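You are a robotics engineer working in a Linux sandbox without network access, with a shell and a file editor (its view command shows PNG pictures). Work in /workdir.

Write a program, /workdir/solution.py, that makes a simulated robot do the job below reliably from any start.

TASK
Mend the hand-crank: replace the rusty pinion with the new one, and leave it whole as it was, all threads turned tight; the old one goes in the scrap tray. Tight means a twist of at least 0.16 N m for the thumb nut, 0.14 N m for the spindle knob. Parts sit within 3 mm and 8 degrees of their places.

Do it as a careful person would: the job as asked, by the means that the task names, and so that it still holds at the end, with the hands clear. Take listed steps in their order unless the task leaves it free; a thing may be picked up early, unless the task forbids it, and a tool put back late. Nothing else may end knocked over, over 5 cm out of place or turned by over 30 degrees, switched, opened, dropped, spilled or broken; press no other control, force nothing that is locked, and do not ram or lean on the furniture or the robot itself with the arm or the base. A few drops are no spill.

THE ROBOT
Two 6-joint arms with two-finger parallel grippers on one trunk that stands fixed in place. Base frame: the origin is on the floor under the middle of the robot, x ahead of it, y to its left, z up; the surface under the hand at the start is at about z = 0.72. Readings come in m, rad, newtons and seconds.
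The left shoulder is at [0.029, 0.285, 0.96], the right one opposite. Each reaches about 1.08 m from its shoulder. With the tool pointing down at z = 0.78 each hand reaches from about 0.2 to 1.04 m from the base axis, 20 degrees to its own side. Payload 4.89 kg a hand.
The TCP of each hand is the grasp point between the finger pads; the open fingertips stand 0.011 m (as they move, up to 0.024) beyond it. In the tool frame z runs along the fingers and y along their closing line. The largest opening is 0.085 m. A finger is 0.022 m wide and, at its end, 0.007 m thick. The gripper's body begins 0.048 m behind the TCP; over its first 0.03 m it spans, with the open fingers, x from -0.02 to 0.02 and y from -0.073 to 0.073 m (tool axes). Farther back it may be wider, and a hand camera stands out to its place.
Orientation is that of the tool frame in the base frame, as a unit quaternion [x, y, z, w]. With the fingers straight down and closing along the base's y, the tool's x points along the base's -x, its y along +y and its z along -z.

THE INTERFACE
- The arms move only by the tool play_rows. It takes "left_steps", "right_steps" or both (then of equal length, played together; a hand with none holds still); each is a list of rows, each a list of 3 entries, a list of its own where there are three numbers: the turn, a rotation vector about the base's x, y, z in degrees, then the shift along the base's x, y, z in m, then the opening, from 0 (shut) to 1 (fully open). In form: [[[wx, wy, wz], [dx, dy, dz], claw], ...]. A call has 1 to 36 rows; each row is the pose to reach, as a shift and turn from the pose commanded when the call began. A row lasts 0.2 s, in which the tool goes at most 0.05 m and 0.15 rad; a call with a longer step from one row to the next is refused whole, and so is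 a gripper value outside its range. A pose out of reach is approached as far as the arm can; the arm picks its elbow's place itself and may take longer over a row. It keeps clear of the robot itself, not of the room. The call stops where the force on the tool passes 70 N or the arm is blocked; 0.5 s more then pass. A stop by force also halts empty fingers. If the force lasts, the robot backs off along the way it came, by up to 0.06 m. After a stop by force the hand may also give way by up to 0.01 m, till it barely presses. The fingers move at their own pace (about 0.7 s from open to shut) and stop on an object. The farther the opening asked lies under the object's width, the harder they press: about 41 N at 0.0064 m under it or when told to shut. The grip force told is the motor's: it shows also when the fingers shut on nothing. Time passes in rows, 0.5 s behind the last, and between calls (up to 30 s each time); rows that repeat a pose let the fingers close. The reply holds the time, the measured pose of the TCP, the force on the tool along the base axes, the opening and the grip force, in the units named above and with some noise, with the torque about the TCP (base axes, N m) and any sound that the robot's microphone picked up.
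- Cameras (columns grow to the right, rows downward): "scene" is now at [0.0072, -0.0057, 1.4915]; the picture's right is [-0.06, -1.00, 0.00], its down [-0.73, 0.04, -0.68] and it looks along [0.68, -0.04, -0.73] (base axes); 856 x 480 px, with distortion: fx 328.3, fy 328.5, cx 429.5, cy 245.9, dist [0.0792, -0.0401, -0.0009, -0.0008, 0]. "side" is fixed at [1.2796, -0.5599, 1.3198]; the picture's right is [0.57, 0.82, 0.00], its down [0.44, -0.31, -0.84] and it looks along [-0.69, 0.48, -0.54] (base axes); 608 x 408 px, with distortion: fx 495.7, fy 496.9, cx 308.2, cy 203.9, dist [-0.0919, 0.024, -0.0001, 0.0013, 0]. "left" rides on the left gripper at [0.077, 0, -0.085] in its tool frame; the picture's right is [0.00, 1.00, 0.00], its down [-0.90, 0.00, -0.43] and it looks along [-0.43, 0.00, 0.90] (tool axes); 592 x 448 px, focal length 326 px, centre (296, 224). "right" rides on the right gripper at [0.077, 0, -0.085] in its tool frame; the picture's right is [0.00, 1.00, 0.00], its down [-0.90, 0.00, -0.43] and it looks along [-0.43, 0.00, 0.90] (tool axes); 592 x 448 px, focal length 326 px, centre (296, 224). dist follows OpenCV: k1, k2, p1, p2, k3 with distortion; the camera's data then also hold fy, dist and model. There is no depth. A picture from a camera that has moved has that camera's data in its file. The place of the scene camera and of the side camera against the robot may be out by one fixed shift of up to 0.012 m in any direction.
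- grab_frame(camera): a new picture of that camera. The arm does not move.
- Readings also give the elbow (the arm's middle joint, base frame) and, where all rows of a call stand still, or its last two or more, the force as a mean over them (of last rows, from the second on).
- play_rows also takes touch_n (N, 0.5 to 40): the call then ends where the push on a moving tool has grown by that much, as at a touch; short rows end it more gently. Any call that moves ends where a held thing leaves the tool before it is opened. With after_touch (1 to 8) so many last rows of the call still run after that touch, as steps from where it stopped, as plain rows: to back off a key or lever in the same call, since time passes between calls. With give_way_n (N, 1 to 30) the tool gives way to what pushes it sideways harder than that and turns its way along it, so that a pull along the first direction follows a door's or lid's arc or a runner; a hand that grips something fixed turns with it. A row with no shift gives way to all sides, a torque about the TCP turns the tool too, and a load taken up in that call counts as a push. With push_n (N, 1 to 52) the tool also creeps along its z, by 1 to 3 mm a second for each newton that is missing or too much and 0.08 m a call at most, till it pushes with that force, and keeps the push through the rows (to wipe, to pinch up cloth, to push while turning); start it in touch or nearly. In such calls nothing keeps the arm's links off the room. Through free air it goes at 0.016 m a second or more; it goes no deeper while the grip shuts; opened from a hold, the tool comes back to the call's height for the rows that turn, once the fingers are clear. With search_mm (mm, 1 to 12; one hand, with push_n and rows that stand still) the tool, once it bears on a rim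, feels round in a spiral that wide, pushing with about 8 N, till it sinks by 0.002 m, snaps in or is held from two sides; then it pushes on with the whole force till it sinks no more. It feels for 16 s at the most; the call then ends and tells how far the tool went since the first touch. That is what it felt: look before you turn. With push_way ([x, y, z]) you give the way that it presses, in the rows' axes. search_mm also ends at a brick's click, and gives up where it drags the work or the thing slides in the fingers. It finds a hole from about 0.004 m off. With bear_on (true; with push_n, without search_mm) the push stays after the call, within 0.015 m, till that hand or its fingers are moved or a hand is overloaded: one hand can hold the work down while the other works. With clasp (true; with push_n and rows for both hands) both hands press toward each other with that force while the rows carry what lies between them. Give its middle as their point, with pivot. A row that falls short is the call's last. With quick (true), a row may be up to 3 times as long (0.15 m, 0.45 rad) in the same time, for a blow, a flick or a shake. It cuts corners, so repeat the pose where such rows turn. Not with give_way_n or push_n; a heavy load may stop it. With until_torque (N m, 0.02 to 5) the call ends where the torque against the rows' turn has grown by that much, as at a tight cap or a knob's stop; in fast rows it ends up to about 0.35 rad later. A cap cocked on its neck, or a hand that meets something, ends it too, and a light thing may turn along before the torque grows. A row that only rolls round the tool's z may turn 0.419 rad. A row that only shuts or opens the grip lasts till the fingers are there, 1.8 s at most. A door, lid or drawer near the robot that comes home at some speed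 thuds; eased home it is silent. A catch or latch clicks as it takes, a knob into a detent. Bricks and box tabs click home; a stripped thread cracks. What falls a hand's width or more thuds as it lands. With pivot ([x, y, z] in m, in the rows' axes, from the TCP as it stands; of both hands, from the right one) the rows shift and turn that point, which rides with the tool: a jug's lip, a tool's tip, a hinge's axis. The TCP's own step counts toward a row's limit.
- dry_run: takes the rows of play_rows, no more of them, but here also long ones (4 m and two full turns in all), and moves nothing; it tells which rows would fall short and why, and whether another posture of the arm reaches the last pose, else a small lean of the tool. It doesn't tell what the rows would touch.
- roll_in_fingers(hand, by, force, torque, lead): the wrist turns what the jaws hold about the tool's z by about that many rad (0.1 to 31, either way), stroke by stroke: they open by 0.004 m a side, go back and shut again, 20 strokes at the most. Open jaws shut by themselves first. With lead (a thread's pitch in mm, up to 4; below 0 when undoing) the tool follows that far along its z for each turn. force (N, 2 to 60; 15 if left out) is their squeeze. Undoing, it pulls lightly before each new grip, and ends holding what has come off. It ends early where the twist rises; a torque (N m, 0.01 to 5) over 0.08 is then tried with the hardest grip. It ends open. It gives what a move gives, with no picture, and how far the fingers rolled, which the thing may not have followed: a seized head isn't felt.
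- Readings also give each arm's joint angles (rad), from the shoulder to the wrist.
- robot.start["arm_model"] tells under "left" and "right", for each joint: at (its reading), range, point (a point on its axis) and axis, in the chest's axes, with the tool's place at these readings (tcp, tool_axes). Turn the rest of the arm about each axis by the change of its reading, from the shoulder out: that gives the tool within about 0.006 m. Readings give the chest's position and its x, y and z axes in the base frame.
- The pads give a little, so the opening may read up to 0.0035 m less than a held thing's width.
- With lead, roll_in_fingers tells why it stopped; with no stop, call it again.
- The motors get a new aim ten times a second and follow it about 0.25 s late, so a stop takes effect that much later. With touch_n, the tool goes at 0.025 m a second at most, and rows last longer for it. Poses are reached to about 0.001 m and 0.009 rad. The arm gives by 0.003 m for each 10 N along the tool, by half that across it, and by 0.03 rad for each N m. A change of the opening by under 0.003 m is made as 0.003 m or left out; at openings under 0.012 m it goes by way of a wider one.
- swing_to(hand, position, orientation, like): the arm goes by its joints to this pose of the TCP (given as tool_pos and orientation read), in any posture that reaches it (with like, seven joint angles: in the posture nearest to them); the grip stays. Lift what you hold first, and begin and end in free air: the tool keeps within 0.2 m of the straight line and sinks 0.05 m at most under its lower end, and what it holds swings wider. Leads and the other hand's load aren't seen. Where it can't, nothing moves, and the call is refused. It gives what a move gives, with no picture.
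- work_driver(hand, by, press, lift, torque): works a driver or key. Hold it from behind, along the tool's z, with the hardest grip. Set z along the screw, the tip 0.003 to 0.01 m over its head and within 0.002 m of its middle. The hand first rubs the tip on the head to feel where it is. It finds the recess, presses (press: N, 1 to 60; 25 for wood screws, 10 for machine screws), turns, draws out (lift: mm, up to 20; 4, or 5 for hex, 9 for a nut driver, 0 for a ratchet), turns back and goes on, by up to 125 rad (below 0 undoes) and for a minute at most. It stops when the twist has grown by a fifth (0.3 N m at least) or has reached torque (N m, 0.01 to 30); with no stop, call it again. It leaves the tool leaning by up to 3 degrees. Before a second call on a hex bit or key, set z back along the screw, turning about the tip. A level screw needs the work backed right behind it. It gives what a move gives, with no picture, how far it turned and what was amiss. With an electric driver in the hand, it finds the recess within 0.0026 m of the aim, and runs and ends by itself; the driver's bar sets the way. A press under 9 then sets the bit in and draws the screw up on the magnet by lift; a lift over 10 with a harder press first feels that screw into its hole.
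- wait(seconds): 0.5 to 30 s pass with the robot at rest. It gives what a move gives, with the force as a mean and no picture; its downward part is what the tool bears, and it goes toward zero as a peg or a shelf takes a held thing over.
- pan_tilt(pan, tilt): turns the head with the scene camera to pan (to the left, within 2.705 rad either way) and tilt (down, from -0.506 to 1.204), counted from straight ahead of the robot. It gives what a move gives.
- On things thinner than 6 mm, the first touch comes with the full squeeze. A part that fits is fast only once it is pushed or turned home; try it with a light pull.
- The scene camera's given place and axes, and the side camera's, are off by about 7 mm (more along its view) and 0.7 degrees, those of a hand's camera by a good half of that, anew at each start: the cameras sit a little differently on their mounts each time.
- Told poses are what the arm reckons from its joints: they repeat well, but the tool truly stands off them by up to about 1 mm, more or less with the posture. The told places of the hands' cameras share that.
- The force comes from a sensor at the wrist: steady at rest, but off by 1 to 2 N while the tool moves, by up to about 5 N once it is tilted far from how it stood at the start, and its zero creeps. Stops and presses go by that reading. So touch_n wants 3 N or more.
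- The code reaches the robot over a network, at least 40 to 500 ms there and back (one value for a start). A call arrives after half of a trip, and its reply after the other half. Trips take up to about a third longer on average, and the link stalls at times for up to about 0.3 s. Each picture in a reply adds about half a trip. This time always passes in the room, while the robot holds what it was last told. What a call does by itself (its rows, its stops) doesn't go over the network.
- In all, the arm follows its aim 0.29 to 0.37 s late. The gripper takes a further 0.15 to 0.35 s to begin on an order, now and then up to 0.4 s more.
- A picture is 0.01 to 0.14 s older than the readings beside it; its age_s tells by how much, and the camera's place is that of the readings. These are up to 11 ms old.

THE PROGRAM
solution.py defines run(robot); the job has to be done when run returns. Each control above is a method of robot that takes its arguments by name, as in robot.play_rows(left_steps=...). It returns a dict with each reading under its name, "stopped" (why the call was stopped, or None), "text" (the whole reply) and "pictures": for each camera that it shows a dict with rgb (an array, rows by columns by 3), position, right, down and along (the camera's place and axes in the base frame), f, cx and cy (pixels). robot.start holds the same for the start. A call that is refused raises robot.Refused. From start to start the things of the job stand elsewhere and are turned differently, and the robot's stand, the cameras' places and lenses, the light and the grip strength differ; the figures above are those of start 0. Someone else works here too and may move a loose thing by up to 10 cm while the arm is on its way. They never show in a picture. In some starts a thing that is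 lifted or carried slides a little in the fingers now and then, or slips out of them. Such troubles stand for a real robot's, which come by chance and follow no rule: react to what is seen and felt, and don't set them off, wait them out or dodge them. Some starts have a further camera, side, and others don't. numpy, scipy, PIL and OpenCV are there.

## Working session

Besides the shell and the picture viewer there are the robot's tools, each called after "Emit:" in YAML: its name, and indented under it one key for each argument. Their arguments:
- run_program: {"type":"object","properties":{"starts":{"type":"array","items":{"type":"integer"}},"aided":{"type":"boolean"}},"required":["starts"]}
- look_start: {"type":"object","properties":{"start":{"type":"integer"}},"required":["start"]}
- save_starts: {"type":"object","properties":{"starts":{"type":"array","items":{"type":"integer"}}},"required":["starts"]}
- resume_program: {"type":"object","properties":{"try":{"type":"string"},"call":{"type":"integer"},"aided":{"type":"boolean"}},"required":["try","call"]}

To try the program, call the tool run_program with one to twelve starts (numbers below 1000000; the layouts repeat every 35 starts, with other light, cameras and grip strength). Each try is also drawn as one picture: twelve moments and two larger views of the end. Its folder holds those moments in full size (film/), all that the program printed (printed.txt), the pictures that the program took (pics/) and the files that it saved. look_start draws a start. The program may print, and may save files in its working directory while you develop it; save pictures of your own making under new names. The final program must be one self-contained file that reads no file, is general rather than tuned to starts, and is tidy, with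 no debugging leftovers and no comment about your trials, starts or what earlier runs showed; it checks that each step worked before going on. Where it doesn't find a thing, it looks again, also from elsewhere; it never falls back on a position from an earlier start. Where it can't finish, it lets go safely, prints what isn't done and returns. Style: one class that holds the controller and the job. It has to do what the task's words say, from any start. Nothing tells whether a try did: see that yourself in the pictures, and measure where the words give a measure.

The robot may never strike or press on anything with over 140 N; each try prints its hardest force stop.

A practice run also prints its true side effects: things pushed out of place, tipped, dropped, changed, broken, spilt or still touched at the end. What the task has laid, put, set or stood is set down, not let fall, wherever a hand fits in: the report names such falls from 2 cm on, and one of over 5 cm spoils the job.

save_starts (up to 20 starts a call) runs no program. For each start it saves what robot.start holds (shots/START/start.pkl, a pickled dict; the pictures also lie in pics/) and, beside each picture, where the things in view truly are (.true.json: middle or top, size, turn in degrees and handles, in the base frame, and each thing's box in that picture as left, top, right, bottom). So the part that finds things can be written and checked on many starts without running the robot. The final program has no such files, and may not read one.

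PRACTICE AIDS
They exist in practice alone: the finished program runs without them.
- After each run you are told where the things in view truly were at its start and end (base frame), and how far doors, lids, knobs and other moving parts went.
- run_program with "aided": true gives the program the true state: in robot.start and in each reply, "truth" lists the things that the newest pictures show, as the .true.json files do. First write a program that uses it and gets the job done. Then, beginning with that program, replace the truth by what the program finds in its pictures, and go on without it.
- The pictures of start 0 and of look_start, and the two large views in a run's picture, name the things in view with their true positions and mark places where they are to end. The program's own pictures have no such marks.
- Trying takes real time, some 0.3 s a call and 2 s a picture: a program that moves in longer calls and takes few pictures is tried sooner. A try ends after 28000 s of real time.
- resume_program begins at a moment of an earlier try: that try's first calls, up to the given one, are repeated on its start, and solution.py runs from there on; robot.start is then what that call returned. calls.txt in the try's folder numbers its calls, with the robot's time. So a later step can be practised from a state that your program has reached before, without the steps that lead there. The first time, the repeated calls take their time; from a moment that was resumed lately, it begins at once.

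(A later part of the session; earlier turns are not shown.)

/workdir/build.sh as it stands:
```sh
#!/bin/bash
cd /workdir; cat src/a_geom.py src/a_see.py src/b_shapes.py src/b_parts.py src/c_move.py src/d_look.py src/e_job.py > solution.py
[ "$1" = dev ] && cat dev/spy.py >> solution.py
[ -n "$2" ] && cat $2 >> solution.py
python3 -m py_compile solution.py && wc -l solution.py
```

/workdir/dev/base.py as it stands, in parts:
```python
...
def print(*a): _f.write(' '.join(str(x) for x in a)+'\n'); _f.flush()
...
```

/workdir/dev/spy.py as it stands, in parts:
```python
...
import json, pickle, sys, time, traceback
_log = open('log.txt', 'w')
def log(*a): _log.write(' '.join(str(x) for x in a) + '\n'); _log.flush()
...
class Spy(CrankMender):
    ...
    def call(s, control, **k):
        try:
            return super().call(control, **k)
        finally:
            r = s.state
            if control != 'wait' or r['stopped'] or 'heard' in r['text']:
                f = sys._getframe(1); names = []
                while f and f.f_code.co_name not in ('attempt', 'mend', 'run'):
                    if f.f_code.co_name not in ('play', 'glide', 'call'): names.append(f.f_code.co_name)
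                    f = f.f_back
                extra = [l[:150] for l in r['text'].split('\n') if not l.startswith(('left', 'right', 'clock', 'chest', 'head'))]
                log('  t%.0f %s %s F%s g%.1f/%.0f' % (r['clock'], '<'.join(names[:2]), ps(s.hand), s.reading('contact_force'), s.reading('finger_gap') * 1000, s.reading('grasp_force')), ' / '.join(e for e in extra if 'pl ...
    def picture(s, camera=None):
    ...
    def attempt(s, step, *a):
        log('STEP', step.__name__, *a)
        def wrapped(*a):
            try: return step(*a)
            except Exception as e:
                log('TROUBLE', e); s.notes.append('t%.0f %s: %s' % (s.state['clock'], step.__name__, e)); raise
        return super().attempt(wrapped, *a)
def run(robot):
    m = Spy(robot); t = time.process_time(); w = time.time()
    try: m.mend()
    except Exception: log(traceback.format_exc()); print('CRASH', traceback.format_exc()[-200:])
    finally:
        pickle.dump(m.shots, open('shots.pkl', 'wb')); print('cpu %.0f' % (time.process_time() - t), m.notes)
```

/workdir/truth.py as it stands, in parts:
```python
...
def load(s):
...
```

```bash
cd /workdir; grep -v "travel\|set_gap\|settle" runs/017_start0/log.txt | cut -c1-200 | head -150
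```

```text
STEP prepare
  t1 park<prepare (658.0 146.4 1119.8 y0.1 t0.1) F[-0.2, 0.4, -0.5] g85.0/0 
  t4 park<prepare (449.6 480.4 1120.0 y0.1 t0.2) F[0.0, 0.0, 1.2] g85.0/0 
  t5 park<prepare (497.9 -257.9 1119.7 y0.0 t0.0) F[0.3, 0.2, -0.6] g85.0/0 
  t7 park<prepare (449.6 -480.6 1120.5 y-0.0 t0.3) F[0.5, 0.9, -0.2] g85.0/0 
  t8 find_board<prepare (449.8 -479.7 1120.1 y0.0 t0.0) F[0.1, 0.6, -0.3] g85.0/0 
   PIC 0 find_board 
    locate find_board BOARD (780.2 -92.2 714.8 y-4.7 t1.5) q=0.83 d  1.2s
   PIC 1 overview 
    locate search_board  (710.4 -98.9 727.0 y34.0 t0.0) q=0.70 d  1.3s
    locate map_surroundings LEAFLET (803.7 93.0 727.0 y-10.0 t0.0) q=0.77 d  0.2s
   PIC 2 look_round 
   PIC 3 look_round 
   PIC 4 look_round 
   PIC 5 look_round 
   PIC 6 look_round 
   PIC 7 look_round 
   PIC 8 look_round 
    locate calibrate  (704.9 -102.2 720.8 y34.0 t0.6) q=0.78 d  0.2s
    locate calibrate  (709.1 -97.6 720.7 y33.9 t0.2) q=0.76 d  0.2s
    locate calibrate  (713.1 -96.3 723.1 y33.9 t0.4) q=0.75 d  0.2s
    locate calibrate  (714.8 -100.4 720.5 y33.9 t0.6) q=0.77 d  0.2s
    locate calibrate  (716.1 -104.1 723.6 y34.1 t0.6) q=0.71 d  0.2s
    locate calibrate  (706.9 -106.8 720.9 y33.9 t0.8) q=0.78 d  0.2s
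    locate calibrate  (713.2 -106.5 721.0 y33.9 t0.7) q=0.79 d  0.2s
   PIC 9 overview 
    locate search_board  (710.1 -102.3 726.9 y33.6 t0.0) q=0.73 d  1.3s
    locate map_surroundings LEAFLET (802.6 85.6 726.9 y-7.3 t0.0) q=0.83 d  0.2s
   PIC 10 overview 
    locate search_board TRAY (905.8 -70.9 726.9 y32.8 t0.0) q=0.85 d  0.6s
   PIC 11 overview 
   PIC 12 look_round 
   PIC 13 look_round 
   PIC 14 look_round 
    locate inspect PINION (551.4 -199.4 727.4 y16.2 t0.6) q=0.58 d  0.9s
STEP draw_near
STEP take_off knob
   PIC 15 overview 
    locate search_board  (710.1 -102.3 726.9 y33.6 t0.0) q=0.72 d  1.5s
   PIC 16 take_from_crank 
    locate follow_crank  (710.0 -102.3 726.9 y33.6 t0.0) q=0.78 d (-0.1 0.0 0.0 y0.1 t0.0) 0.2s
  t103 reach_for<take_from_crank (699.7 -110.3 857.6 y33.5 t0.2) F[0.3, 0.3, 0.4] g46.4/0 
  t106 feel<reach_for (699.4 -109.8 827.8 y33.8 t0.2) F[0.1, 0.6, -0.3] g46.4/0 
  t182 unscrew<take_from_crank (699.7 -109.6 831.5 y163.0 t0.5) F[0.3, 0.5, -0.5] g42.1/0 fingers rolled: -14.835 / strokes: 6
  t183 unscrew<take_from_crank (699.7 -109.7 831.5 y163.0 t0.1) F[-0.1, 0.7, -0.8] g42.1/0 
  t248 unscrew<take_from_crank (698.9 -109.4 833.7 y162.9 t0.3) F[0.1, 0.3, -1.1] g42.1/0 fingers rolled: -12.566 / strokes: 5
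  t249 unscrew<take_from_crank (698.9 -109.4 833.7 y162.9 t0.3) F[0.0, 0.4, -1.1] g42.1/0 
  t310 unscrew<take_from_crank (698.7 -109.0 842.2 y162.5 t0.3) F[0.3, 0.2, -1.0] g28.1/40 fingers rolled: -12.566 / strokes: 5 / stopped: it has come off its thread and is still held
  t312 rise<take_from_crank (698.4 -109.0 854.4 y162.5 t0.3) F[0.0, 0.4, -0.5] g28.1/41 
  t323 feel<set_down (486.1 -148.8 754.3 y53.7 t0.1) F[-0.5, 0.6, 0.5] g27.7/41 stopped in row 14 (right hand): the force on the tool changed by as much as was asked; the commanded pose now lies on th
  t326 release<set_down (486.6 -148.7 799.5 y53.7 t0.1) F[0.3, 0.8, -0.7] g39.8/0 
STEP take_off crank arm
   PIC 17 overview knob[0.8 0.3 5.4] dy-0 tilt0; crank arm[-0.9  2.  -1.9] dy0 tilt6
    locate search_board  (710.2 -102.4 726.9 y33.7 t0.0) q=0.75 d  1.3s
   PIC 18 take_from_crank knob[0.8 0.3 5.4] dy-0 tilt0; crank arm[-1.   2.1 -1.9] dy0 tilt6
    locate follow_crank  (710.1 -102.4 726.9 y33.7 t0.0) q=0.78 d (-0.1 0.0 0.0 y0.0 t0.0) 0.1s
    locate follow_mounted crank arm (699.5 -109.6 785.0 y33.9 t6.5) q=0.77 d (0.5 -0.0 0.1 y0.2 t6.5) 0.2s
  t341 reach_for<take_from_crank (678.2 -76.4 836.6 y123.8 t6.5) F[0.2, 0.5, 0.3] g35.1/0 
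  t344 feel<reach_for (680.1 -80.3 805.5 y123.8 t6.5) F[0.1, 0.6, -0.4] g35.1/0 
  t354 take_from_crank<take_off (681.0 -81.9 812.1 y123.6 t0.8) F[-1.2, 4.4, -1.7] g17.2/41 
  t356 take_from_crank<take_off (680.8 -83.7 842.7 y123.7 t0.3) F[0.0, 0.0, -1.8] g17.2/41 
  t368 feel<set_down (838.8 -176.3 750.9 y-5.8 t0.0) F[-0.1, 0.0, 0.7] g17.2/40 stopped in row 17 (right hand): the force on the tool changed by as much as was asked; the commanded pose now lies on th
  t371 release<set_down (838.6 -176.1 795.6 y-6.4 t0.0) F[0.2, 0.4, -1.4] g29.3/0 
STEP take_off rear nut
   PIC 19 overview knob[0.8 0.3 5.4] dy-0 tilt0
    locate search_board  (710.1 -102.4 726.9 y33.7 t0.0) q=0.79 d  1.0s
   PIC 20 take_from_crank knob[0.8 0.3 5.4] dy-0 tilt0
    locate follow_crank  (710.0 -102.3 726.9 y33.7 t0.0) q=0.82 d (0.0 0.1 0.0 y-0.0 t0.0) 0.1s
  t387 reach_for<take_from_crank (651.4 -141.9 827.6 y33.4 t0.1) F[0.1, 0.3, -0.1] g41.3/0 
  t389 feel<reach_for (650.4 -141.7 797.4 y33.9 t0.1) F[0.3, 0.2, -0.2] g41.3/0 
  t463 unscrew<take_from_crank (650.7 -141.8 800.8 y163.3 t0.9) F[0.3, 0.1, -0.8] g35.5/0 fingers rolled: -14.835 / strokes: 6
  t464 unscrew<take_from_crank (650.8 -141.8 800.8 y163.3 t0.3) F[0.4, 0.5, -0.8] g35.5/0 
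  t526 unscrew<take_from_crank (650.8 -141.7 803.7 y163.6 t0.8) F[0.6, -0.1, -0.9] g35.5/0 fingers rolled: -12.566 / strokes: 5
  t527 unscrew<take_from_crank (650.7 -141.6 803.7 y163.6 t0.0) F[0.1, 0.4, -0.7] g35.5/0 
  t588 unscrew<take_from_crank (650.7 -141.3 811.6 y163.6 t0.5) F[0.3, 0.5, -1.4] g24.2/41 fingers rolled: -12.566 / strokes: 5 / stopped: it has come off its thread and is still held
  t590 rise<take_from_crank (650.8 -141.3 823.9 y163.6 t0.5) F[0.2, 0.3, -1.4] g24.2/41 
  t603 feel<set_down (652.0 -5.7 755.7 y-36.0 t0.1) F[0.5, 0.4, 0.1] g24.2/41 stopped in row 14 (right hand): the force on the tool changed by as much as was asked; the commanded pose now lies on the 
  t604 feel<set_down (651.8 -5.8 758.7 y-36.0 t0.0) F[0.6, 0.6, -0.6] g24.2/41 
  t606 feel<set_down (652.0 -5.7 755.5 y-36.5 t0.1) F[0.4, 0.4, -0.1] g24.2/40 stopped in row 7 (right hand): the force on the tool changed by as much as was asked; the commanded pose now lies on the 
  t610 release<set_down (651.9 -5.8 800.3 y-36.5 t0.1) F[0.3, -0.1, -1.0] g36.7/0 
STEP take_off front nut
   PIC 21 overview knob[0.8 0.3 5.4] dy-0 tilt0; rear nut[-0.  -0.   2.4] dy-0 tilt0
    locate search_board  (709.9 -102.8 726.9 y33.7 t0.0) q=0.77 d  1.0s
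   PIC 22 take_from_crank knob[0.8 0.3 5.4] dy-0 tilt0; rear nut[-0.  -0.   2.4] dy-0 tilt0
    locate follow_crank  (709.7 -102.5 726.9 y33.6 t0.0) q=0.88 d (0.1 0.3 0.0 y-0.1 t0.0) 0.1s
  t626 reach_for<take_from_crank (769.3 -63.5 828.0 y33.9 t0.3) F[0.6, 0.4, -0.4] g41.3/0 
  t629 feel<reach_for (768.5 -63.5 797.5 y33.5 t0.2) F[0.3, 0.1, 0.1] g41.3/0 
  t703 unscrew<take_from_crank (769.1 -62.4 799.7 y163.3 t1.0) F[0.5, 0.2, -0.6] g35.5/0 fingers rolled: -14.835 / strokes: 6
  t704 unscrew<take_from_crank (768.7 -63.7 799.7 y163.3 t0.2) F[0.3, 0.9, -0.6] g35.5/0 
  t767 unscrew<take_from_crank (768.2 -62.9 802.5 y163.7 t0.7) F[0.3, 0.1, -0.6] g35.5/0 fingers rolled: -12.566 / strokes: 5
  t768 unscrew<take_from_crank (768.2 -63.0 802.6 y163.7 t0.3) F[0.6, 0.3, -1.1] g35.5/0 
  t828 unscrew<take_from_crank (768.9 -63.2 810.3 y163.8 t0.3) F[-0.1, 0.2, -1.4] g24.2/40 fingers rolled: -12.566 / strokes: 5 / stopped: it has come off its thread and is still held
  t830 rise<take_from_crank (768.8 -63.1 821.7 y163.8 t0.3) F[0.2, 0.3, -1.2] g24.2/41 
  t841 feel<set_down (594.3 -170.6 754.2 y53.6 t0.4) F[0.4, 0.1, 0.2] g24.2/40 stopped in row 15 (right hand): the force on the tool changed by as much as was asked; the commanded pose now lies on the
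  t845 release<set_down (594.0 -170.0 799.3 y53.6 t0.4) F[0.2, 0.0, -0.9] g36.7/0 
STEP take_off cover
   PIC 23 overview knob[0.8 0.3 5.4] dy-0 tilt0; rear nut[-0.  -0.   2.4] dy-0 tilt0; front nut[-0.   0.7  2.4] dy0 tilt0
    locate search_board  (710.1 -102.8 726.9 y33.7 t0.0) q=0.75 d  0.9s
   PIC 24 take_from_crank knob[0.8 0.3 5.4] dy-0 tilt0; rear nut[-0.  -0.   2.4] dy-0 tilt0; front nut[-0.   0.7  2.4] dy0 tilt0
    locate follow_crank  (710.0 -102.5 726.9 y33.7 t0.0) q=0.83 d (0.1 0.3 0.0 y-0.0 t0.0) 0.1s
  t859 reach_for<take_from_crank (724.0 -93.0 792.2 y33.6 t0.4) F[0.2, 0.6, -0.4] g85.0/0 
  t862 feel<reach_for (723.2 -94.7 761.8 y33.6 t0.4) F[0.3, 0.6, -0.2] g85.0/0 
  t872 take_from_crank<take_off (723.8 -94.0 763.6 y33.5 t0.4) F[0.1, 0.8, -2.4] g78.4/40 
  t875 take_from_crank<take_off (723.5 -93.9 811.0 y33.5 t0.4) F[0.5, 0.3, -3.0] g78.4/40 
  t886 feel<set_down (555.3 -20.4 744.8 y54.0 t0.1) F[0.6, -0.2, -0.2] g78.0/40 stopped in row 17 (right hand): the force on the tool changed by as much as was asked; the commanded pose now lies on th
  t889 release<set_down (555.0 -20.7 789.6 y54.1 t0.2) F[0.3, 0.1, -1.2] g85.0/0 
STEP scrap rusty pinion
   PIC 25 overview knob[0.8 0.3 5.4] dy-0 tilt0; rear nut[-0.  -0.   2.4] dy-0 tilt0; front nut[-0.   0.7  2.4] dy0 tilt0
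    locate search_board TRAY (906.0 -70.3 726.9 y32.9 t0.0) q=0.85 d  0.6s
   PIC 26 take_from_crank knob[0.8 0.3 5.4] dy-0 tilt0; rear nut[-0.  -0.   2.4] dy-0 tilt0; front nut[-0.   0.7  2.4] dy0 tilt0
    locate follow_crank  (710.0 -102.8 726.9 y33.5 t0.0) q=0.67 d (-0.1 -0.1 0.0 y-0.2 t0.0) 0.1s
  t903 reach_for<take_from_crank (739.3 -83.0 809.2 y26.0 t0.3) F[0.3, 0.1, -0.2] g34.7/0 
  t906 feel<reach_for (738.8 -83.5 780.3 y26.5 t0.4) F[0.5, 0.3, -0.4] g34.7/0 
  t915 take_from_crank<scrap (739.3 -83.1 781.2 y26.1 t0.1) F[-2.3, 2.7, -1.9] g16.4/41 
  t918 take_from_crank<scrap (739.6 -84.4 811.2 y26.1 t0.2) F[0.3, 0.1, -1.4] g16.4/41 
  t928 feel<set_down (903.9 -70.3 768.6 y14.2 t5.2) F[0.2, -0.1, 0.0] g16.4/41 stopped in row 17 (right hand): the force on the tool changed by as much as was asked; the commanded pose now lies on the
  t932 release<set_down (899.9 -71.2 813.1 y14.2 t5.2) F[0.2, 0.4, -1.0] g28.5/0 
STEP put_on new pinion
   PIC 27 put_on knob[0.8 0.3 5.4] dy-0 tilt0; rear nut[-0.  -0.   2.4] dy-0 tilt0; front nut[-0.   0.7  2.4] dy0 tilt0; rusty pinion[-1.3  0.1 -1.3] dy0 tilt0
    locate follow_crank  (710.1 -103.0 726.9 y33.5 t0.0) q=0.75 d (0.0 -0.3 0.0 y-0.1 t0.0) 0.0s
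    locate follow_mounted gear (699.3 -110.2 742.9 y33.2 t0.0) q=0.64 d (-0.0 -0.2 0.0 y-0.4 t0.0) 0.0s
   PIC 28 pick_up knob[0.8 0.3 5.4] dy-0 tilt0; rear nut[-0.  -0.   2.4] dy-0 tilt0; front nut[-0.   0.7  2.4] dy0 tilt0
    locate pick_up PINION (551.3 -199.6 727.4 y16.4 t0.6) q=0.63 d (-0.1 -0.2 0.0 y0.3 t0.0) 0.0s
  t946 reach_for<pick_up (552.0 -200.2 794.4 y-6.2 t0.6) F[0.4, -0.3, -0.7] g34.7/0 
  t949 feel<reach_for (551.3 -199.6 764.5 y-6.2 t0.6) F[0.6, 0.5, -0.3] g34.7/0 
   PIC 29 pick_up knob[0.8 0.3 5.4] dy-0 tilt0; rear nut[-0.  -0.   2.4] dy-0 tilt0; front nut[-0.   0.7  2.4] dy0 tilt0; new pinion[-0.4  0.7 -0.9] dy-0 tilt0
    locate measure_hold  (551.3 -199.4 727.4 y-5.8 t0.6) q=0.53 d (-0.0 0.2 -0.0 y-0.1 t0.0) 0.0s
  t961 rise<pick_up (552.2 -199.5 785.1 y-5.7 t0.7) F[0.4, 0.3, -1.8] g16.4/41 
   PIC 30 insert knob[0.8 0.3 5.4] dy-0 tilt0; rear nut[-0.  -0.   2.4] dy-0 tilt0; front nut[-0.   0.7  2.4] dy0 tilt0; new pinion[ 0.   0.5 -0.6] dy0 tilt1
    locate measure_hold  (738.5 -83.4 796.1 y28.7 t0.1) q=0.60 d (-0.3 0.3 -0.0 y1.0 t0.0) 0.0s
    locate follow_crank  (709.9 -102.7 726.9 y33.6 t0.0) q=0.69 d (-0.1 0.2 0.0 y-0.0 t0.0) 0.0s
  t972 feel<insert (739.9 -82.8 807.4 y27.2 t0.6) F[0.3, 0.1, -0.7] g16.4/41 
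  t978 feel<insert (740.1 -82.8 799.8 y26.7 t0.2) F[-0.3, 1.0, -1.5] g16.4/41 stopped in row 9 (right hand): the force on the tool changed by as much as was asked; the commanded pose now lies on the r
  t979 feel<insert (739.9 -84.2 802.6 y26.7 t0.2) F[0.2, 0.7, -2.0] g16.4/41 
  t984 feel<insert (740.0 -82.8 780.8 y26.8 t0.2) F[-0.6, -0.2, 3.8] g16.4/41 
  t988 release<put_on (739.7 -82.5 823.5 y26.7 t0.2) F[0.5, 0.5, -0.8] g28.5/0 
   PIC 31 put_on knob[0.8 0.3 5.4] dy-0 tilt0; rear nut[-0.  -0.   2.4] dy-0 tilt0; front nut[-0.   0.7  2.4] dy0 tilt0; rusty pinion[-1.3  0.1 -1.3] dy0 tilt0
    locate follow_crank  (710.0 -102.7 726.9 y33.6 t0.0) q=0.69 d (0.1 -0.1 0.0 y-0.0 t0.0) 0.1s
    locate follow_mounted new pinion (739.1 -83.3 743.6 y48.8 t0.3) q=0.69 d (-0.0 0.1 0.7 y-1.1 t0.3) 0.0s
STEP put_on cover
   PIC 32 put_on knob[0.8 0.3 5.4] dy-0 tilt0; rear nut[-0.  -0.   2.4] dy-0 tilt0; front nut[-0.   0.7  2.4] dy0 tilt0; rusty pinion[-1.3  0.1 -1.3] dy0 tilt0
    locate follow_crank  (710.1 -102.9 726.9 y33.6 t0.0) q=0.72 d (-0.1 -0.2 0.0 y0.0 t0.0) 0.1s
    locate follow_mounted gear (699.4 -110.2 742.9 y33.2 t0.0) q=0.62 d (0.0 -0.0 0.0 y-0.0 t0.0) 0.1s
   PIC 33 pick_up knob[0.8 0.3 5.4] dy-0 tilt0; rear nut[-0.  -0.   2.4] dy-0 tilt0; front nut[-0.   0.7  2.4] dy0 tilt0
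    locate pick_up COVER (538.3 -43.6 726.2 y54.1 t0.4) q=0.85 d (0.1 0.6 -0.0 y0.0 t0.0) 0.0s
  t1004 reach_for<pick_up (555.5 -21.3 775.5 y53.7 t0.8) F[0.4, 0.1, -0.5] g85.0/0 
  t1007 feel<reach_for (555.2 -19.4 745.6 y54.2 t0.6) F[0.2, 0.0, -0.1] g85.0/0 
   PIC 34 pick_up knob[0.8 0.3 5.4] dy-0 tilt0; rear nut[-0.  -0.   2.4] dy-0 tilt0; front nut[-0.  -0.3  2.4] dy0 tilt0; cover[-0.9 -0.7  0.2] dy-0 tilt0
    locate measure_hold  (537.7 -43.6 726.2 y53.9 t0.5) q=0.79 d (-0.3 0.5 0.0 y0.1 t0.0) 0.0s
  t1018 rise<pick_up (554.8 -19.8 764.9 y53.9 t0.6) F[0.1, 0.2, -3.1] g77.2/39 
```

```bash
cd /workdir && ls -la --time-style=full-iso runs/016_start0 runs/017_start0 | head -40; ls -la --time-style=full-iso solution.py; tail -22 runs/017_start0/log.txt | cut -c1-220; head -5 runs/017_start0/calls.txt
```

```text
runs/016_start0:
total 1120
drwxr-xr-x  4 agent agent    4096 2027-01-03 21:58:47.685523094 +0000 .
drwxr-xr-x 19 agent agent    4096 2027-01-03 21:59:19.457524434 +0000 ..
-rw-r--r--  1 agent agent     122 1970-01-01 00:00:00.000000000 +0000 calls.txt
drwxr-xr-x  2 agent agent    4096 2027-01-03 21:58:47.681523094 +0000 film
-rw-r--r--  1 agent agent 1049963 1970-01-01 00:00:00.000000000 +0000 film.png
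-rw-r--r--  1 agent agent    2004 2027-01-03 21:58:42.305522867 +0000 log.txt
drwxr-xr-x  2 agent agent    4096 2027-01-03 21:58:40.817484758 +0000 pics
-rw-r--r--  1 agent agent     238 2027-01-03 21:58:42.311221116 +0000 printed.txt
-rw-r--r--  1 agent agent    2826 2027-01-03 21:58:42.311221116 +0000 shots.pkl
-rw-r--r--  1 agent agent   58035 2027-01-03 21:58:30.871171404 +0000 solution.py

runs/017_start0:
total 1744
drwxr-xr-x  4 agent agent    4096 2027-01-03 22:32:16.089607805 +0000 .
drwxr-xr-x 19 agent agent    4096 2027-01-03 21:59:19.457524434 +0000 ..
-rw-r--r--  1 agent agent    5519 1970-01-01 00:00:00.000000000 +0000 calls.txt
drwxr-xr-x  2 agent agent    4096 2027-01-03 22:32:16.069607804 +0000 film
-rw-r--r--  1 agent agent 1480528 1970-01-01 00:00:00.000000000 +0000 film.png
-rw-r--r--  1 agent agent   24255 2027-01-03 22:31:41.817606359 +0000 log.txt
drwxr-xr-x  2 agent agent    4096 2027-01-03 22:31:41.709162071 +0000 pics
-rw-r--r--  1 agent agent     292 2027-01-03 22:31:41.821606359 +0000 printed.txt
-rw-r--r--  1 agent agent  181561 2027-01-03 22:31:41.821606359 +0000 shots.pkl
-rw-r--r--  1 agent agent   58080 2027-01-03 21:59:19.461230438 +0000 solution.py
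-rw-r--r-- 1 agent agent 58080 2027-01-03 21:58:52.880990056 +0000 solution.py
         ~~~~~~^^
  File "solution.py", line 1097, in mend
    self.attempt(*step)
    ~~~~~~~~~~~~^^^^^^^
  File "solution.py", line 1156, in attempt
    return super().attempt(wrapped, *a)
           ~~~~~~~~~~~~~~~^^^^^^^^^^^^^
  File "solution.py", line 1088, in attempt
    return step(*arguments)
  File "solution.py", line 1153, in wrapped
    try: return step(*a)
                ~~~~^^^^
  File "solution.py", line 1075, in put_on
    self.insert(name)
    ~~~~~~~~~~~^^^^^^
  File "solution.py", line 953, in insert
    self.follow_crank(view)
    ~~~~~~~~~~~~~~~~~^^^^^^
  File "solution.py", line 707, in follow_crank
    raise RuntimeError('the crank is not where it was')
RuntimeError: the crank is not where it was

1 1.4 s play_rows
2 4.1 s play_rows
3 5.1 s play_rows
4 7.1 s play_rows
5 8.4 s pan_tilt
```

```bash
cd /workdir && ls -l --time-style=full-iso runs/017_start0/pics/*.png | awk '{print substr($7,1,8), $9}' | sed 's#runs/017_start0/pics/##' | paste -sd' ' | fold -w 200; for r in runs/015*; do ls -l --time-style=full-iso $r/solution.py $r/printed.txt $r/calls.txt| awk '{print $7,$9}'; tail -1 $r/calls.txt; done; for r in runs/00[3-9]* runs/01[0-4]*; do echo $r $(stat -c %y $r/solution.py | cut -c12-19) $(stat -c %y $r/printed.txt | cut -c12-19) $(head -1 $r/calls.txt) $(tail -1 $r/calls.txt); done
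```

```text
00:00:00 000_left.png 00:00:00 000_right.png 00:00:00 000_scene.png 00:00:00 000_side.png 00:00:00 008_scene.png 00:00:00 012_right.png 00:00:00 016_right.png 00:00:00 020_right.png 00:00:00 023_right
.png 00:00:00 027_right.png 00:00:00 031_right.png 00:00:00 035_right.png 00:00:00 038_right.png 00:00:00 042_right.png 00:00:00 046_right.png 00:00:00 049_right.png 00:00:00 053_right.png 00:00:00 05
7_right.png 00:00:00 061_right.png 00:00:00 067_right.png 00:00:00 071_right.png 00:00:00 101_right.png 00:00:00 104_right.png 00:00:00 126_right.png 00:00:00 130_right.png 00:00:00 160_right.png 00:0
0:00 164_right.png 00:00:00 191_right.png 00:00:00 194_right.png 00:00:00 215_right.png 00:00:00 218_right.png 00:00:00 240_right.png 00:00:00 244_right.png 00:00:00 254_right.png 00:00:00 260_right.p
ng 00:00:00 272_right.png 00:00:00 277_right.png 00:00:00 281_right.png 00:00:00 291_right.png 00:00:00 298_right.png
00:00:00.000000000 runs/015_start15/calls.txt
21:51:47.000913113 runs/015_start15/printed.txt
21:51:46.639823475 runs/015_start15/solution.py
24 37.7 s grab_frame
00:00:00.000000000 runs/015_start23/calls.txt
21:51:47.133505356 runs/015_start23/printed.txt
21:51:46.833377724 runs/015_start23/solution.py
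24 41.6 s grab_frame
00:00:00.000000000 runs/015_start32/calls.txt
21:51:47.372136879 runs/015_start32/printed.txt
21:51:47.102122926 runs/015_start32/solution.py
24 38.4 s grab_frame
runs/003_start0 14:22:59 14:23:45 1 2.4 s play_rows 33 39.8 s grab_frame
runs/004_start0 14:26:18 14:33:14 1 2.6 s play_rows 15 128.0 s grab_frame
runs/005_start0 14:35:19 14:35:19 1 2.6 s play_rows 36 256.5 s grab_frame
runs/006_start0 14:51:29 14:51:30 1 2.6 s play_rows 45 272.9 s grab_frame
runs/007_start0 14:59:34 14:59:34 1 2.6 s play_rows 93 709.8 s grab_frame
runs/008_start0 15:31:34 15:31:35 1 2.6 s play_rows 120 758.7 s grab_frame
runs/009_start0 15:59:23 15:59:23 1 2.6 s play_rows 186 872.8 s grab_frame
runs/010_start0 16:08:07 16:08:08 1 2.6 s play_rows 188 1001.6 s grab_frame
runs/011_start0 16:19:54 16:19:55 1 2.6 s play_rows 257 1294.6 s grab_frame
runs/012_start0 16:55:56 16:55:57 1 2.6 s play_rows 276 1390.0 s grab_frame
runs/013_start0 18:18:42 18:18:42 1 2.6 s play_rows 302 1637.1 s grab_frame
runs/014_start0 21:11:40 21:11:41 1 2.6 s play_rows 238 950.2 s play_rows
```

```bash
cd /workdir && python3 - <<'E'
import pickle
s=pickle.load(open('shots/0/start.pkl','rb'))
for k,v in s['arm_model']['right'].items(): print(k,v)
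E
sed -n '/STEP take_off crank arm/,/STEP take_off rear/p' runs/017_start0/log.txt | cut -c1-170; grep -B8 TROUBLE runs/017_start0/log.txt | cut -c1-250
```

```text
at [0.06353, -0.09931, 0.0, 1.78949, 1.69018, 1.57062, 0.06405]
range [[-2.96706, 2.96706], [-1.65806, 1.95477], [0.0, 0.0], [0.03491, 2.86234], [-1.15192, 4.76475], [-2.96706, 2.96706], [-3.05433, 3.05433]]
point [[0.06, -0.42, 0.0], [0.0512, -0.2823, 0.0], [0.0512, -0.2823, 0.0], [0.0175, -0.4157, 0.4229], [0.406, -0.391, 0.3762], [0.3979, -0.2643, 0.3762], [0.4977, -0.2579, 0.2762]]
axis [[0.0, 0.0, 1.0], [-0.0634, 0.998, 0.0], [0.0, 0.0, 0.0], [-0.0634, 0.998, 0.0], [0.0634, -0.998, 0.0], [-0.998, -0.0634, 0.0001], [-0.0001, 0.0001, -1.0]]
slides [False, False, False, False, False, False, False]
tcp [0.4977, -0.2579, 0.1341]
tool_axes [[-1.0, 0.0006, 0.0001], [0.0006, 1.0, 0.0001], [-0.0001, 0.0001, -1.0]]
STEP take_off crank arm
  t328 travel<overview (486.2 -148.8 845.8 y53.7 t0.4) F[0.1, 0.3, -1.4] g85.0/0 
  t330 travel<overview (708.9 -142.9 1056.8 y84.1 t0.1) F[-0.2, 0.1, -1.0] g85.0/0 
   PIC 17 overview knob[0.8 0.3 5.4] dy-0 tilt0; crank arm[-0.9  2.  -1.9] dy0 tilt6
    locate search_board  (710.2 -102.4 726.9 y33.7 t0.0) q=0.75 d  1.3s
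  t335 travel<take_from_crank (680.5 -82.1 880.3 y123.7 t0.1) F[0.2, 0.4, -0.5] g85.0/0 
   PIC 18 take_from_crank knob[0.8 0.3 5.4] dy-0 tilt0; crank arm[-1.   2.1 -1.9] dy0 tilt6
    locate follow_crank  (710.1 -102.4 726.9 y33.7 t0.0) q=0.78 d (-0.1 0.0 0.0 y0.0 t0.0) 0.1s
    locate follow_mounted crank arm (699.5 -109.6 785.0 y33.9 t6.5) q=0.77 d (0.5 -0.0 0.1 y0.2 t6.5) 0.2s
  t339 set_gap<reach_for (680.6 -82.4 880.5 y123.5 t0.3) F[0.4, 0.3, -0.7] g35.1/0 
  t341 reach_for<take_from_crank (678.2 -76.4 836.6 y123.8 t6.5) F[0.2, 0.5, 0.3] g35.1/0 
  t344 feel<reach_for (680.1 -80.3 805.5 y123.8 t6.5) F[0.1, 0.6, -0.4] g35.1/0 
  t347 settle<reach_for (679.8 -80.6 806.5 y124.4 t6.5) F[0.4, 0.4, -0.4] g35.1/0 
  t349 settle<reach_for (679.8 -79.4 806.0 y123.8 t6.5) F[-0.3, 0.6, -0.4] g35.1/0 
  t351 settle<reach_for (679.8 -79.3 806.0 y123.8 t6.5) F[-0.2, 0.7, -0.2] g35.1/0 
  t352 set_gap<hold (679.7 -79.3 806.1 y123.8 t6.8) F[0.3, 0.8, -0.5] g17.2/41 
  t354 take_from_crank<take_off (681.0 -81.9 812.1 y123.6 t0.8) F[-1.2, 4.4, -1.7] g17.2/41 
  t356 take_from_crank<take_off (680.8 -83.7 842.7 y123.7 t0.3) F[0.0, 0.0, -1.8] g17.2/41 
  t358 travel<set_down (680.9 -83.7 848.5 y123.7 t0.3) F[0.3, 0.5, -1.7] g17.2/41 
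  t362 travel<set_down (838.0 -176.4 847.9 y-6.4 t0.0) F[-0.2, 0.0, -1.4] g17.2/41 
  t364 travel<set_down (838.6 -176.4 766.2 y-5.8 t0.2) F[-0.4, 0.2, -0.9] g17.2/41 
  t368 feel<set_down (838.8 -176.3 750.9 y-5.8 t0.0) F[-0.1, 0.0, 0.7] g17.2/40 stopped in row 17 (right hand): the force on the tool changed by as much as was asked; the
  t369 set_gap<release (838.8 -176.3 750.9 y-6.4 t0.0) F[0.1, 0.2, -0.1] g29.3/0 
  t371 release<set_down (838.6 -176.1 795.6 y-6.4 t0.0) F[0.2, 0.4, -1.4] g29.3/0 
STEP take_off rear nut
    locate measure_hold  (537.7 -43.6 726.2 y53.9 t0.5) q=0.79 d (-0.3 0.5 0.0 y0.1 t0.0) 0.0s
  t1018 rise<pick_up (554.8 -19.8 764.9 y53.9 t0.6) F[0.1, 0.2, -3.1] g77.2/39 
  t1020 travel<insert (555.2 -19.9 843.9 y53.9 t0.6) F[0.3, -0.1, -3.0] g77.2/40 
  t1024 travel<insert (723.9 -93.8 843.0 y33.2 t0.1) F[0.0, 0.5, -2.3] g77.2/40 
  t1025 travel<insert (724.0 -93.7 833.6 y33.4 t0.1) F[0.3, 0.5, -2.4] g77.2/39 
   PIC 35 insert knob[0.8 0.3 5.4] dy-0 tilt0; rear nut[-0.  -0.   2.4] dy-0 tilt0; front nut[-0.  -0.3  2.4] dy0 tilt0; rusty pinion[-1.3  0.1 -1.3] dy0 tilt0; cover[-0.9 -0.3  0. ] dy0 tilt0
    locate measure_hold  (698.8 -110.3 814.5 y33.2 t0.1) q=0.84 d (-0.4 -0.2 0.0 y-0.2 t0.0) 0.0s
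    locate follow_crank  (709.8 -102.8 726.9 y33.6 t0.0) q=0.37 d (-0.2 0.2 0.0 y-0.0 t0.0) 0.1s
TROUBLE the crank is not where it was
```

View /workdir/runs/017_start0/pics/298_right.png

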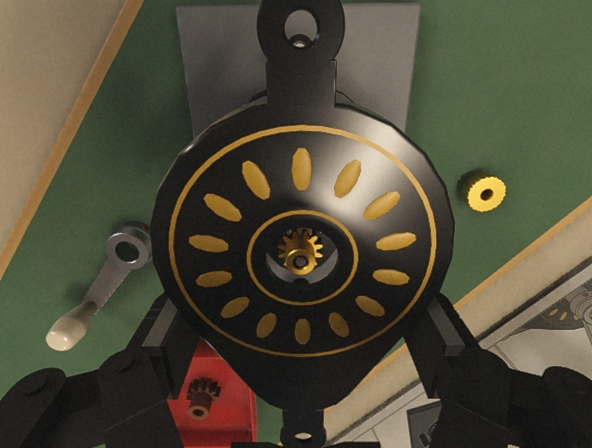

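```bash
cd /workdir && mkdir -p data/r17 && cp -r runs/017_start0/pics runs/017_start0/shots.pkl runs/017_start0/log.txt data/r17/ && python3 - <<'E'
p='dev/spy.py'; s=open(p).read()
s=s.replace("log('  t%.0f %s %s F%s g%.1f/%.0f' % (r['clock'],","log('  t%.0f w%.0f %s %s F%s g%.1f/%.0f' % (r['clock'], time.time() - _w0,")
s=s.replace("_log = open","_w0 = time.time()\n_log = open")
s=s.replace("print('cpu %.0f' % (time.process_time() - t), m.notes)","print('cpu %.0f wall %s+%.0f' % (time.process_time() - t, time.strftime('%H:%M:%S', time.gmtime(_w0)), time.time() - _w0), m.notes)")
open(p,'w').write(s)
E
cat > dev/x_prep.py <<'E'

def _mend(s):
    s.attempt(s.prepare); s.attempt(s.draw_near)
Spy.mend = _mend
E
./build.sh dev dev/x_prep.py
```

```text
1167 solution.py
```

Emit:
run_program:
  starts: [1,2,4,5,12,15,17,23]
  aided: true

```text
start 1: the program ran to its end; ended at 84 s after 50 calls; force stops 0; side effects: none; picture: runs/018_start1/film.png
truly, at the start (base frame, m): crank back plate middle [0.675, -0.135, 0.769], turned 0.0 degrees; large gear middle [0.662, -0.135, 0.772], turned 0.0 degrees; new pinion middle [0.509, -0.201, 0.738], turned -172.0 degrees; gear cover middle [0.675, -0.135, 0.758], turned 0.0 degrees; crank arm middle [0.662, -0.105, 0.807], turned 0.0 degrees; thumb nut middle [0.604, -0.135, 0.778], turned 0.0 degrees; thumb nut middle [0.746, -0.135, 0.778], turned 0.0 degrees; spindle knob middle [0.662, -0.135, 0.809], turned 0.0 degrees; scrap tray top [0.868, -0.076, 0.731], turned -82.0 degrees; crank leaflet middle [0.705, 0.17, 0.853], turned 3.0 degrees; green felt board middle [0.719, -0.117, 0.73], turned -2.0 degrees; teal pile middle [0.251, -0.082, 0.77], turned -2.0 degrees; folded baby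 t-shirt middle [0.253, -0.075, 0.75], turned -1.0 degrees
truly, at the end (base frame, m): crank back plate middle [0.675, -0.135, 0.769], turned 0.0 degrees; large gear middle [0.662, -0.135, 0.772], turned 0.0 degrees; new pinion middle [0.509, -0.201, 0.738], turned -172.0 degrees; gear cover middle [0.675, -0.135, 0.758], turned 0.0 degrees; crank arm middle [0.662, -0.105, 0.807], turned 0.0 degrees; thumb nut middle [0.604, -0.135, 0.778], turned 0.0 degrees; thumb nut middle [0.746, -0.135, 0.778], turned 0.0 degrees; spindle knob middle [0.662, -0.135, 0.809], turned 0.0 degrees; scrap tray top [0.868, -0.076, 0.731], turned -82.0 degrees; green felt board middle [0.719, -0.117, 0.73], turned -2.0 degrees; teal pile middle [0.251, -0.082, 0.77], turned -2.0 degrees; folded baby t-shirt middle [0.253, -0.075, 0.75], turned -1.0 degrees; folded baby t-shirt middle [0.251, -0.079, 0.73], turned -2.0 degrees; scrap tray middle [0.868, -0.076, 0.738], turned -82.0 degrees; crank leaflet middle [0.705, 0.17, 0.853], turned 3.0 degrees
cpu 9 wall 22:33:49+84 []

start 2: the program ran to its end; ended at 156 s after 75 calls; force stops 0; side effects: none; picture: runs/018_start2/film.png
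truly, at the start (base frame, m): crank back plate middle [0.824, 0.029, 0.769], turned 0.0 degrees; large gear middle [0.811, 0.029, 0.772], turned 0.0 degrees; new pinion middle [0.669, -0.071, 0.738], turned 157.0 degrees; gear cover middle [0.824, 0.029, 0.758], turned 0.0 degrees; crank arm middle [0.811, 0.06, 0.807], turned 0.0 degrees; thumb nut middle [0.753, 0.029, 0.778], turned 0.0 degrees; thumb nut middle [0.895, 0.029, 0.778], turned 0.0 degrees; spindle knob middle [0.811, 0.029, 0.809], turned 0.0 degrees; scrap tray top [1.022, 0.026, 0.731], turned -64.0 degrees; teal pile middle [0.393, 0.036, 0.77], turned -4.0 degrees; folded baby t-shirt middle [0.396, 0.043, 0.75], turned -4.0 degrees; folded baby t-shirt middle [0.394, 0.039, 0.73], turned -5.0 degrees; crank leaflet middle [0.943, 0.266, 0.853], turned -3.0 degrees; green felt board middle [0.859, -0.021, 0.73], turned -4.0 degrees
truly, at the end (base frame, m): crank back plate middle [0.808, 0.036, 0.769], turned 0.0 degrees; large gear middle [0.795, 0.036, 0.772], turned 0.0 degrees; new pinion middle [0.669, -0.071, 0.738], turned 157.0 degrees; gear cover middle [0.808, 0.036, 0.758], turned 0.0 degrees; crank arm middle [0.795, 0.066, 0.807], turned -1.0 degrees; thumb nut middle [0.737, 0.036, 0.778], turned 0.0 degrees; thumb nut middle [0.879, 0.035, 0.778], turned 0.0 degrees; spindle knob middle [0.795, 0.036, 0.809], turned 0.0 degrees; scrap tray top [1.022, 0.027, 0.731], turned -64.0 degrees; green felt board middle [0.859, -0.021, 0.73], turned -4.0 degrees; teal pile middle [0.393, 0.036, 0.77], turned -4.0 degrees
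cpu 14 wall 22:34:14+169 []

start 4: the program ran to its end; ended at 127 s after 62 calls; force stops 0; side effects: none; picture: runs/018_start4/film.png
truly, at the start (base frame, m): crank back plate middle [0.826, -0.031, 0.769], turned -99.0 degrees; large gear middle [0.828, -0.018, 0.772], turned -99.0 degrees; new pinion middle [0.769, 0.217, 0.738], turned -30.0 degrees; gear cover middle [0.826, -0.031, 0.758], turned -99.0 degrees; crank arm middle [0.858, -0.023, 0.807], turned -99.0 degrees; thumb nut middle [0.838, 0.039, 0.778], turned -99.0 degrees; thumb nut middle [0.814, -0.101, 0.778], turned -99.0 degrees; spindle knob middle [0.828, -0.018, 0.809], turned -99.0 degrees; scrap tray top [0.805, -0.205, 0.731], turned -96.0 degrees; scrap tray middle [0.805, -0.205, 0.738], turned -96.0 degrees
truly, at the end (base frame, m): crank back plate middle [0.826, -0.031, 0.769], turned -99.0 degrees; large gear middle [0.828, -0.018, 0.772], turned -99.0 degrees; new pinion middle [0.769, 0.217, 0.738], turned -30.0 degrees; gear cover middle [0.826, -0.031, 0.758], turned -99.0 degrees; crank arm middle [0.858, -0.023, 0.807], turned -99.0 degrees; thumb nut middle [0.838, 0.039, 0.778], turned -99.0 degrees; thumb nut middle [0.814, -0.101, 0.778], turned -99.0 degrees; spindle knob middle [0.828, -0.018, 0.809], turned -99.0 degrees; scrap tray top [0.805, -0.205, 0.731], turned -96.0 degrees; green felt board middle [0.886, -0.012, 0.73], turned -96.0 degrees; teal pile middle [0.951, 0.453, 0.77], turned -96.0 degrees; folded baby t-shirt middle [0.957, 0.45, 0.75], turned -96.0 degrees; folded baby t-shirt middle [0.953, 0.453, 0.73], turned -97.0 degrees; scrap tray middle [0.805, -0.205, 0.738], turned -96.0 degrees
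cpu 10 wall 22:33:50+116 []

start 5: the program ran to its end; ended at 89 s after 55 calls; force stops 0; side effects: none; picture: runs/018_start5/film.png
truly, at the start (base frame, m): crank back plate middle [0.831, 0.118, 0.769], turned -4.0 degrees; large gear middle [0.819, 0.119, 0.772], turned -4.0 degrees; new pinion middle [0.611, 0.046, 0.738], turned -173.0 degrees; gear cover middle [0.831, 0.118, 0.758], turned -4.0 degrees; crank arm middle [0.821, 0.149, 0.807], turned -4.0 degrees; thumb nut middle [0.761, 0.123, 0.778], turned -4.0 degrees; thumb nut middle [0.902, 0.113, 0.778], turned -4.0 degrees; spindle knob middle [0.819, 0.119, 0.809], turned -4.0 degrees; scrap tray top [1.011, 0.05, 0.731], turned 6.0 degrees; crank leaflet middle [0.713, 0.376, 0.853], turned 6.0 degrees; teal pile middle [0.337, 0.065, 0.77], turned 6.0 degrees; folded baby t-shirt middle [0.338, 0.072, 0.75], turned 6.0 degrees; folded baby t-shirt middle [0.337, 0.068, 0.73], turned 5.0 degrees; green felt board middle [0.805, 0.087, 0.73], turned 6.0 degrees
truly, at the end (base frame, m): crank back plate middle [0.831, 0.118, 0.769], turned -4.0 degrees; new pinion middle [0.611, 0.046, 0.738], turned -173.0 degrees; gear cover middle [0.831, 0.118, 0.758], turned -4.0 degrees; crank arm middle [0.821, 0.149, 0.807], turned -4.0 degrees; thumb nut middle [0.761, 0.123, 0.778], turned -4.0 degrees; thumb nut middle [0.902, 0.113, 0.778], turned -4.0 degrees; spindle knob middle [0.819, 0.119, 0.809], turned -4.0 degrees; scrap tray top [1.011, 0.05, 0.731], turned 6.0 degrees; green felt board middle [0.805, 0.087, 0.73], turned 6.0 degrees; teal pile middle [0.337, 0.065, 0.77], turned 6.0 degrees; folded baby t-shirt middle [0.338, 0.072, 0.75], turned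 6.0 degrees; folded baby t-shirt middle [0.337, 0.068, 0.73], turned 5.0 degrees; crank leaflet middle [0.713, 0.376, 0.853], turned 6.0 degrees; scrap tray middle [1.011, 0.05, 0.738], turned 6.0 degrees
cpu 11 wall 22:34:15+90 []

start 12: the program ran to its end; ended at 140 s after 75 calls; force stops 0; side effects: none; picture: runs/018_start12/film.png
truly, at the start (base frame, m): crank back plate middle [0.847, 0.067, 0.769], turned 9.0 degrees; large gear middle [0.834, 0.065, 0.772], turned 9.0 degrees; new pinion middle [0.664, -0.096, 0.738], turned -96.0 degrees; gear cover middle [0.847, 0.067, 0.758], turned 9.0 degrees; crank arm middle [0.829, 0.095, 0.807], turned 9.0 degrees; thumb nut middle [0.777, 0.056, 0.778], turned 9.0 degrees; thumb nut middle [0.917, 0.078, 0.778], turned 9.0 degrees; spindle knob middle [0.834, 0.065, 0.809], turned 9.0 degrees; scrap tray top [1.023, -0.024, 0.731], turned 0.0 degrees; crank leaflet middle [0.898, 0.326, 0.853], turned 2.0 degrees; teal pile middle [0.354, 0.058, 0.77], turned 0.0 degrees; folded baby t-shirt middle [0.356, 0.064, 0.75], turned 1.0 degrees
truly, at the end (base frame, m): crank back plate middle [0.83, 0.076, 0.769], turned 9.0 degrees; large gear middle [0.818, 0.074, 0.772], turned 9.0 degrees; new pinion middle [0.664, -0.096, 0.738], turned -96.0 degrees; gear cover middle [0.83, 0.076, 0.758], turned 9.0 degrees; crank arm middle [0.813, 0.104, 0.807], turned 9.0 degrees; thumb nut middle [0.76, 0.066, 0.778], turned 9.0 degrees; thumb nut middle [0.901, 0.087, 0.778], turned 9.0 degrees; spindle knob middle [0.818, 0.074, 0.809], turned 9.0 degrees; scrap tray top [1.023, -0.023, 0.731], turned 0.0 degrees; green felt board middle [0.823, 0.036, 0.73], turned 0.0 degrees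; scrap tray middle [1.023, -0.023, 0.738], turned 0.0 degrees
cpu 13 wall 22:34:16+157 []

start 15: the program ran to its end; ended at 86 s after 55 calls; force stops 0; side effects: none; picture: runs/018_start15/film.png
truly, at the start (base frame, m): crank back plate middle [0.795, 0.157, 0.769], turned 7.0 degrees; large gear middle [0.782, 0.155, 0.772], turned 7.0 degrees; new pinion middle [0.656, -0.006, 0.738], turned -80.0 degrees; gear cover middle [0.795, 0.157, 0.758], turned 7.0 degrees; crank arm middle [0.778, 0.185, 0.807], turned 7.0 degrees; thumb nut middle [0.724, 0.148, 0.778], turned 7.0 degrees; thumb nut middle [0.865, 0.166, 0.778], turned 7.0 degrees; spindle knob middle [0.782, 0.155, 0.809], turned 7.0 degrees; scrap tray top [0.969, 0.178, 0.731], turned 166.0 degrees; teal pile middle [0.391, 0.073, 0.77], turned 6.0 degrees; folded baby t-shirt middle [0.392, 0.08, 0.75], turned 7.0 degrees; folded baby t-shirt middle [0.391, 0.075, 0.73], turned 5.0 degrees; crank leaflet middle [0.885, 0.372, 0.853], turned 3.0 degrees
truly, at the end (base frame, m): crank back plate middle [0.795, 0.157, 0.769], turned 7.0 degrees; new pinion middle [0.656, -0.006, 0.738], turned -80.0 degrees; gear cover middle [0.795, 0.157, 0.758], turned 7.0 degrees; crank arm middle [0.778, 0.185, 0.807], turned 7.0 degrees; thumb nut middle [0.724, 0.148, 0.778], turned 7.0 degrees; thumb nut middle [0.865, 0.166, 0.778], turned 7.0 degrees; spindle knob middle [0.782, 0.155, 0.809], turned 7.0 degrees; scrap tray top [0.969, 0.178, 0.731], turned 166.0 degrees; green felt board middle [0.863, 0.093, 0.73], turned 5.0 degrees; teal pile middle [0.391, 0.073, 0.77], turned 6.0 degrees; folded baby t-shirt middle [0.392, 0.08, 0.75], turned 7.0 degrees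; folded baby t-shirt middle [0.391, 0.075, 0.73], turned 5.0 degrees; scrap tray middle [0.969, 0.178, 0.738], turned 166.0 degrees
cpu 10 wall 22:33:48+85 []

start 17: the program ran to its end; ended at 79 s after 49 calls; force stops 0; side effects: none; picture: runs/018_start17/film.png
truly, at the start (base frame, m): crank back plate middle [0.752, -0.055, 0.769], turned 40.0 degrees; large gear middle [0.742, -0.064, 0.772], turned 40.0 degrees; new pinion middle [0.598, -0.193, 0.736], turned -73.0 degrees; gear cover middle [0.752, -0.055, 0.758], turned 40.0 degrees; crank arm middle [0.723, -0.04, 0.807], turned 40.0 degrees; thumb nut middle [0.698, -0.101, 0.778], turned 40.0 degrees; thumb nut middle [0.806, -0.009, 0.778], turned 40.0 degrees; spindle knob middle [0.742, -0.063, 0.809], turned 40.0 degrees; scrap tray top [0.943, 0.047, 0.731], turned -165.0 degrees; crank leaflet middle [0.793, 0.241, 0.853], turned -6.0 degrees; green felt board middle [0.795, -0.043, 0.73], turned -1.0 degrees; teal pile middle [0.325, 0.0, 0.77], turned -2.0 degrees; folded baby t-shirt middle [0.328, 0.007, 0.75], turned -2.0 degrees; folded baby t-shirt middle [0.326, 0.002, 0.73], turned -3.0 degrees
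truly, at the end (base frame, m): crank back plate middle [0.752, -0.055, 0.769], turned 40.0 degrees; large gear middle [0.742, -0.064, 0.772], turned 40.0 degrees; new pinion middle [0.598, -0.193, 0.736], turned -73.0 degrees; gear cover middle [0.752, -0.055, 0.758], turned 40.0 degrees; crank arm middle [0.723, -0.04, 0.807], turned 40.0 degrees; thumb nut middle [0.698, -0.101, 0.778], turned 40.0 degrees; thumb nut middle [0.806, -0.009, 0.778], turned 40.0 degrees; spindle knob middle [0.742, -0.063, 0.809], turned 40.0 degrees; scrap tray top [0.943, 0.047, 0.731], turned -165.0 degrees; green felt board middle [0.795, -0.043, 0.73], turned -1.0 degrees; teal pile middle [0.325, 0.0, 0.77], turned -2.0 degrees; folded baby t-shirt middle [0.328, 0.007, 0.75], turned -2.0 degrees; folded baby t-shirt middle [0.326, 0.002, 0.73], turned -3.0 degrees; scrap tray middle [0.943, 0.047, 0.738], turned -165.0 degrees
cpu 9 wall 22:34:16+80 []

start 23: the program ran to its end; ended at 133 s after 75 calls; force stops 0; side effects: none; picture: runs/018_start23/film.png
truly, at the start (base frame, m): crank back plate middle [0.819, 0.018, 0.769], turned 5.0 degrees; large gear middle [0.806, 0.017, 0.772], turned 5.0 degrees; new pinion middle [0.673, -0.207, 0.737], turned 121.0 degrees; gear cover middle [0.819, 0.018, 0.758], turned 5.0 degrees; crank arm middle [0.803, 0.047, 0.807], turned 5.0 degrees; thumb nut middle [0.748, 0.012, 0.778], turned 5.0 degrees; thumb nut middle [0.889, 0.025, 0.778], turned 5.0 degrees; spindle knob middle [0.806, 0.017, 0.809], turned 5.0 degrees; scrap tray top [1.012, 0.016, 0.731], turned -18.0 degrees; crank leaflet middle [0.894, 0.236, 0.853], turned 1.0 degrees; teal pile middle [0.402, -0.044, 0.77], turned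 2.0 degrees; folded baby t-shirt middle [0.404, -0.037, 0.75], turned 3.0 degrees; folded baby t-shirt middle [0.402, -0.041, 0.73], turned 2.0 degrees
truly, at the end (base frame, m): crank back plate middle [0.806, 0.022, 0.769], turned 5.0 degrees; large gear middle [0.793, 0.021, 0.772], turned 5.0 degrees; new pinion middle [0.673, -0.208, 0.736], turned 121.0 degrees; gear cover middle [0.806, 0.022, 0.758], turned 5.0 degrees; crank arm middle [0.79, 0.051, 0.807], turned 5.0 degrees; thumb nut middle [0.735, 0.016, 0.778], turned 5.0 degrees; thumb nut middle [0.876, 0.028, 0.778], turned 5.0 degrees; spindle knob middle [0.793, 0.021, 0.809], turned 5.0 degrees; scrap tray top [1.012, 0.016, 0.731], turned -18.0 degrees; teal pile middle [0.402, -0.044, 0.77], turned 2.0 degrees; folded baby t-shirt middle [0.404, -0.037, 0.75], turned 3.0 degrees; green felt board middle [0.871, -0.048, 0.73], turned 2.0 degrees; folded baby t-shirt middle [0.402, -0.041, 0.73], turned 2.0 degrees
cpu 13 wall 22:33:48+142 []
```

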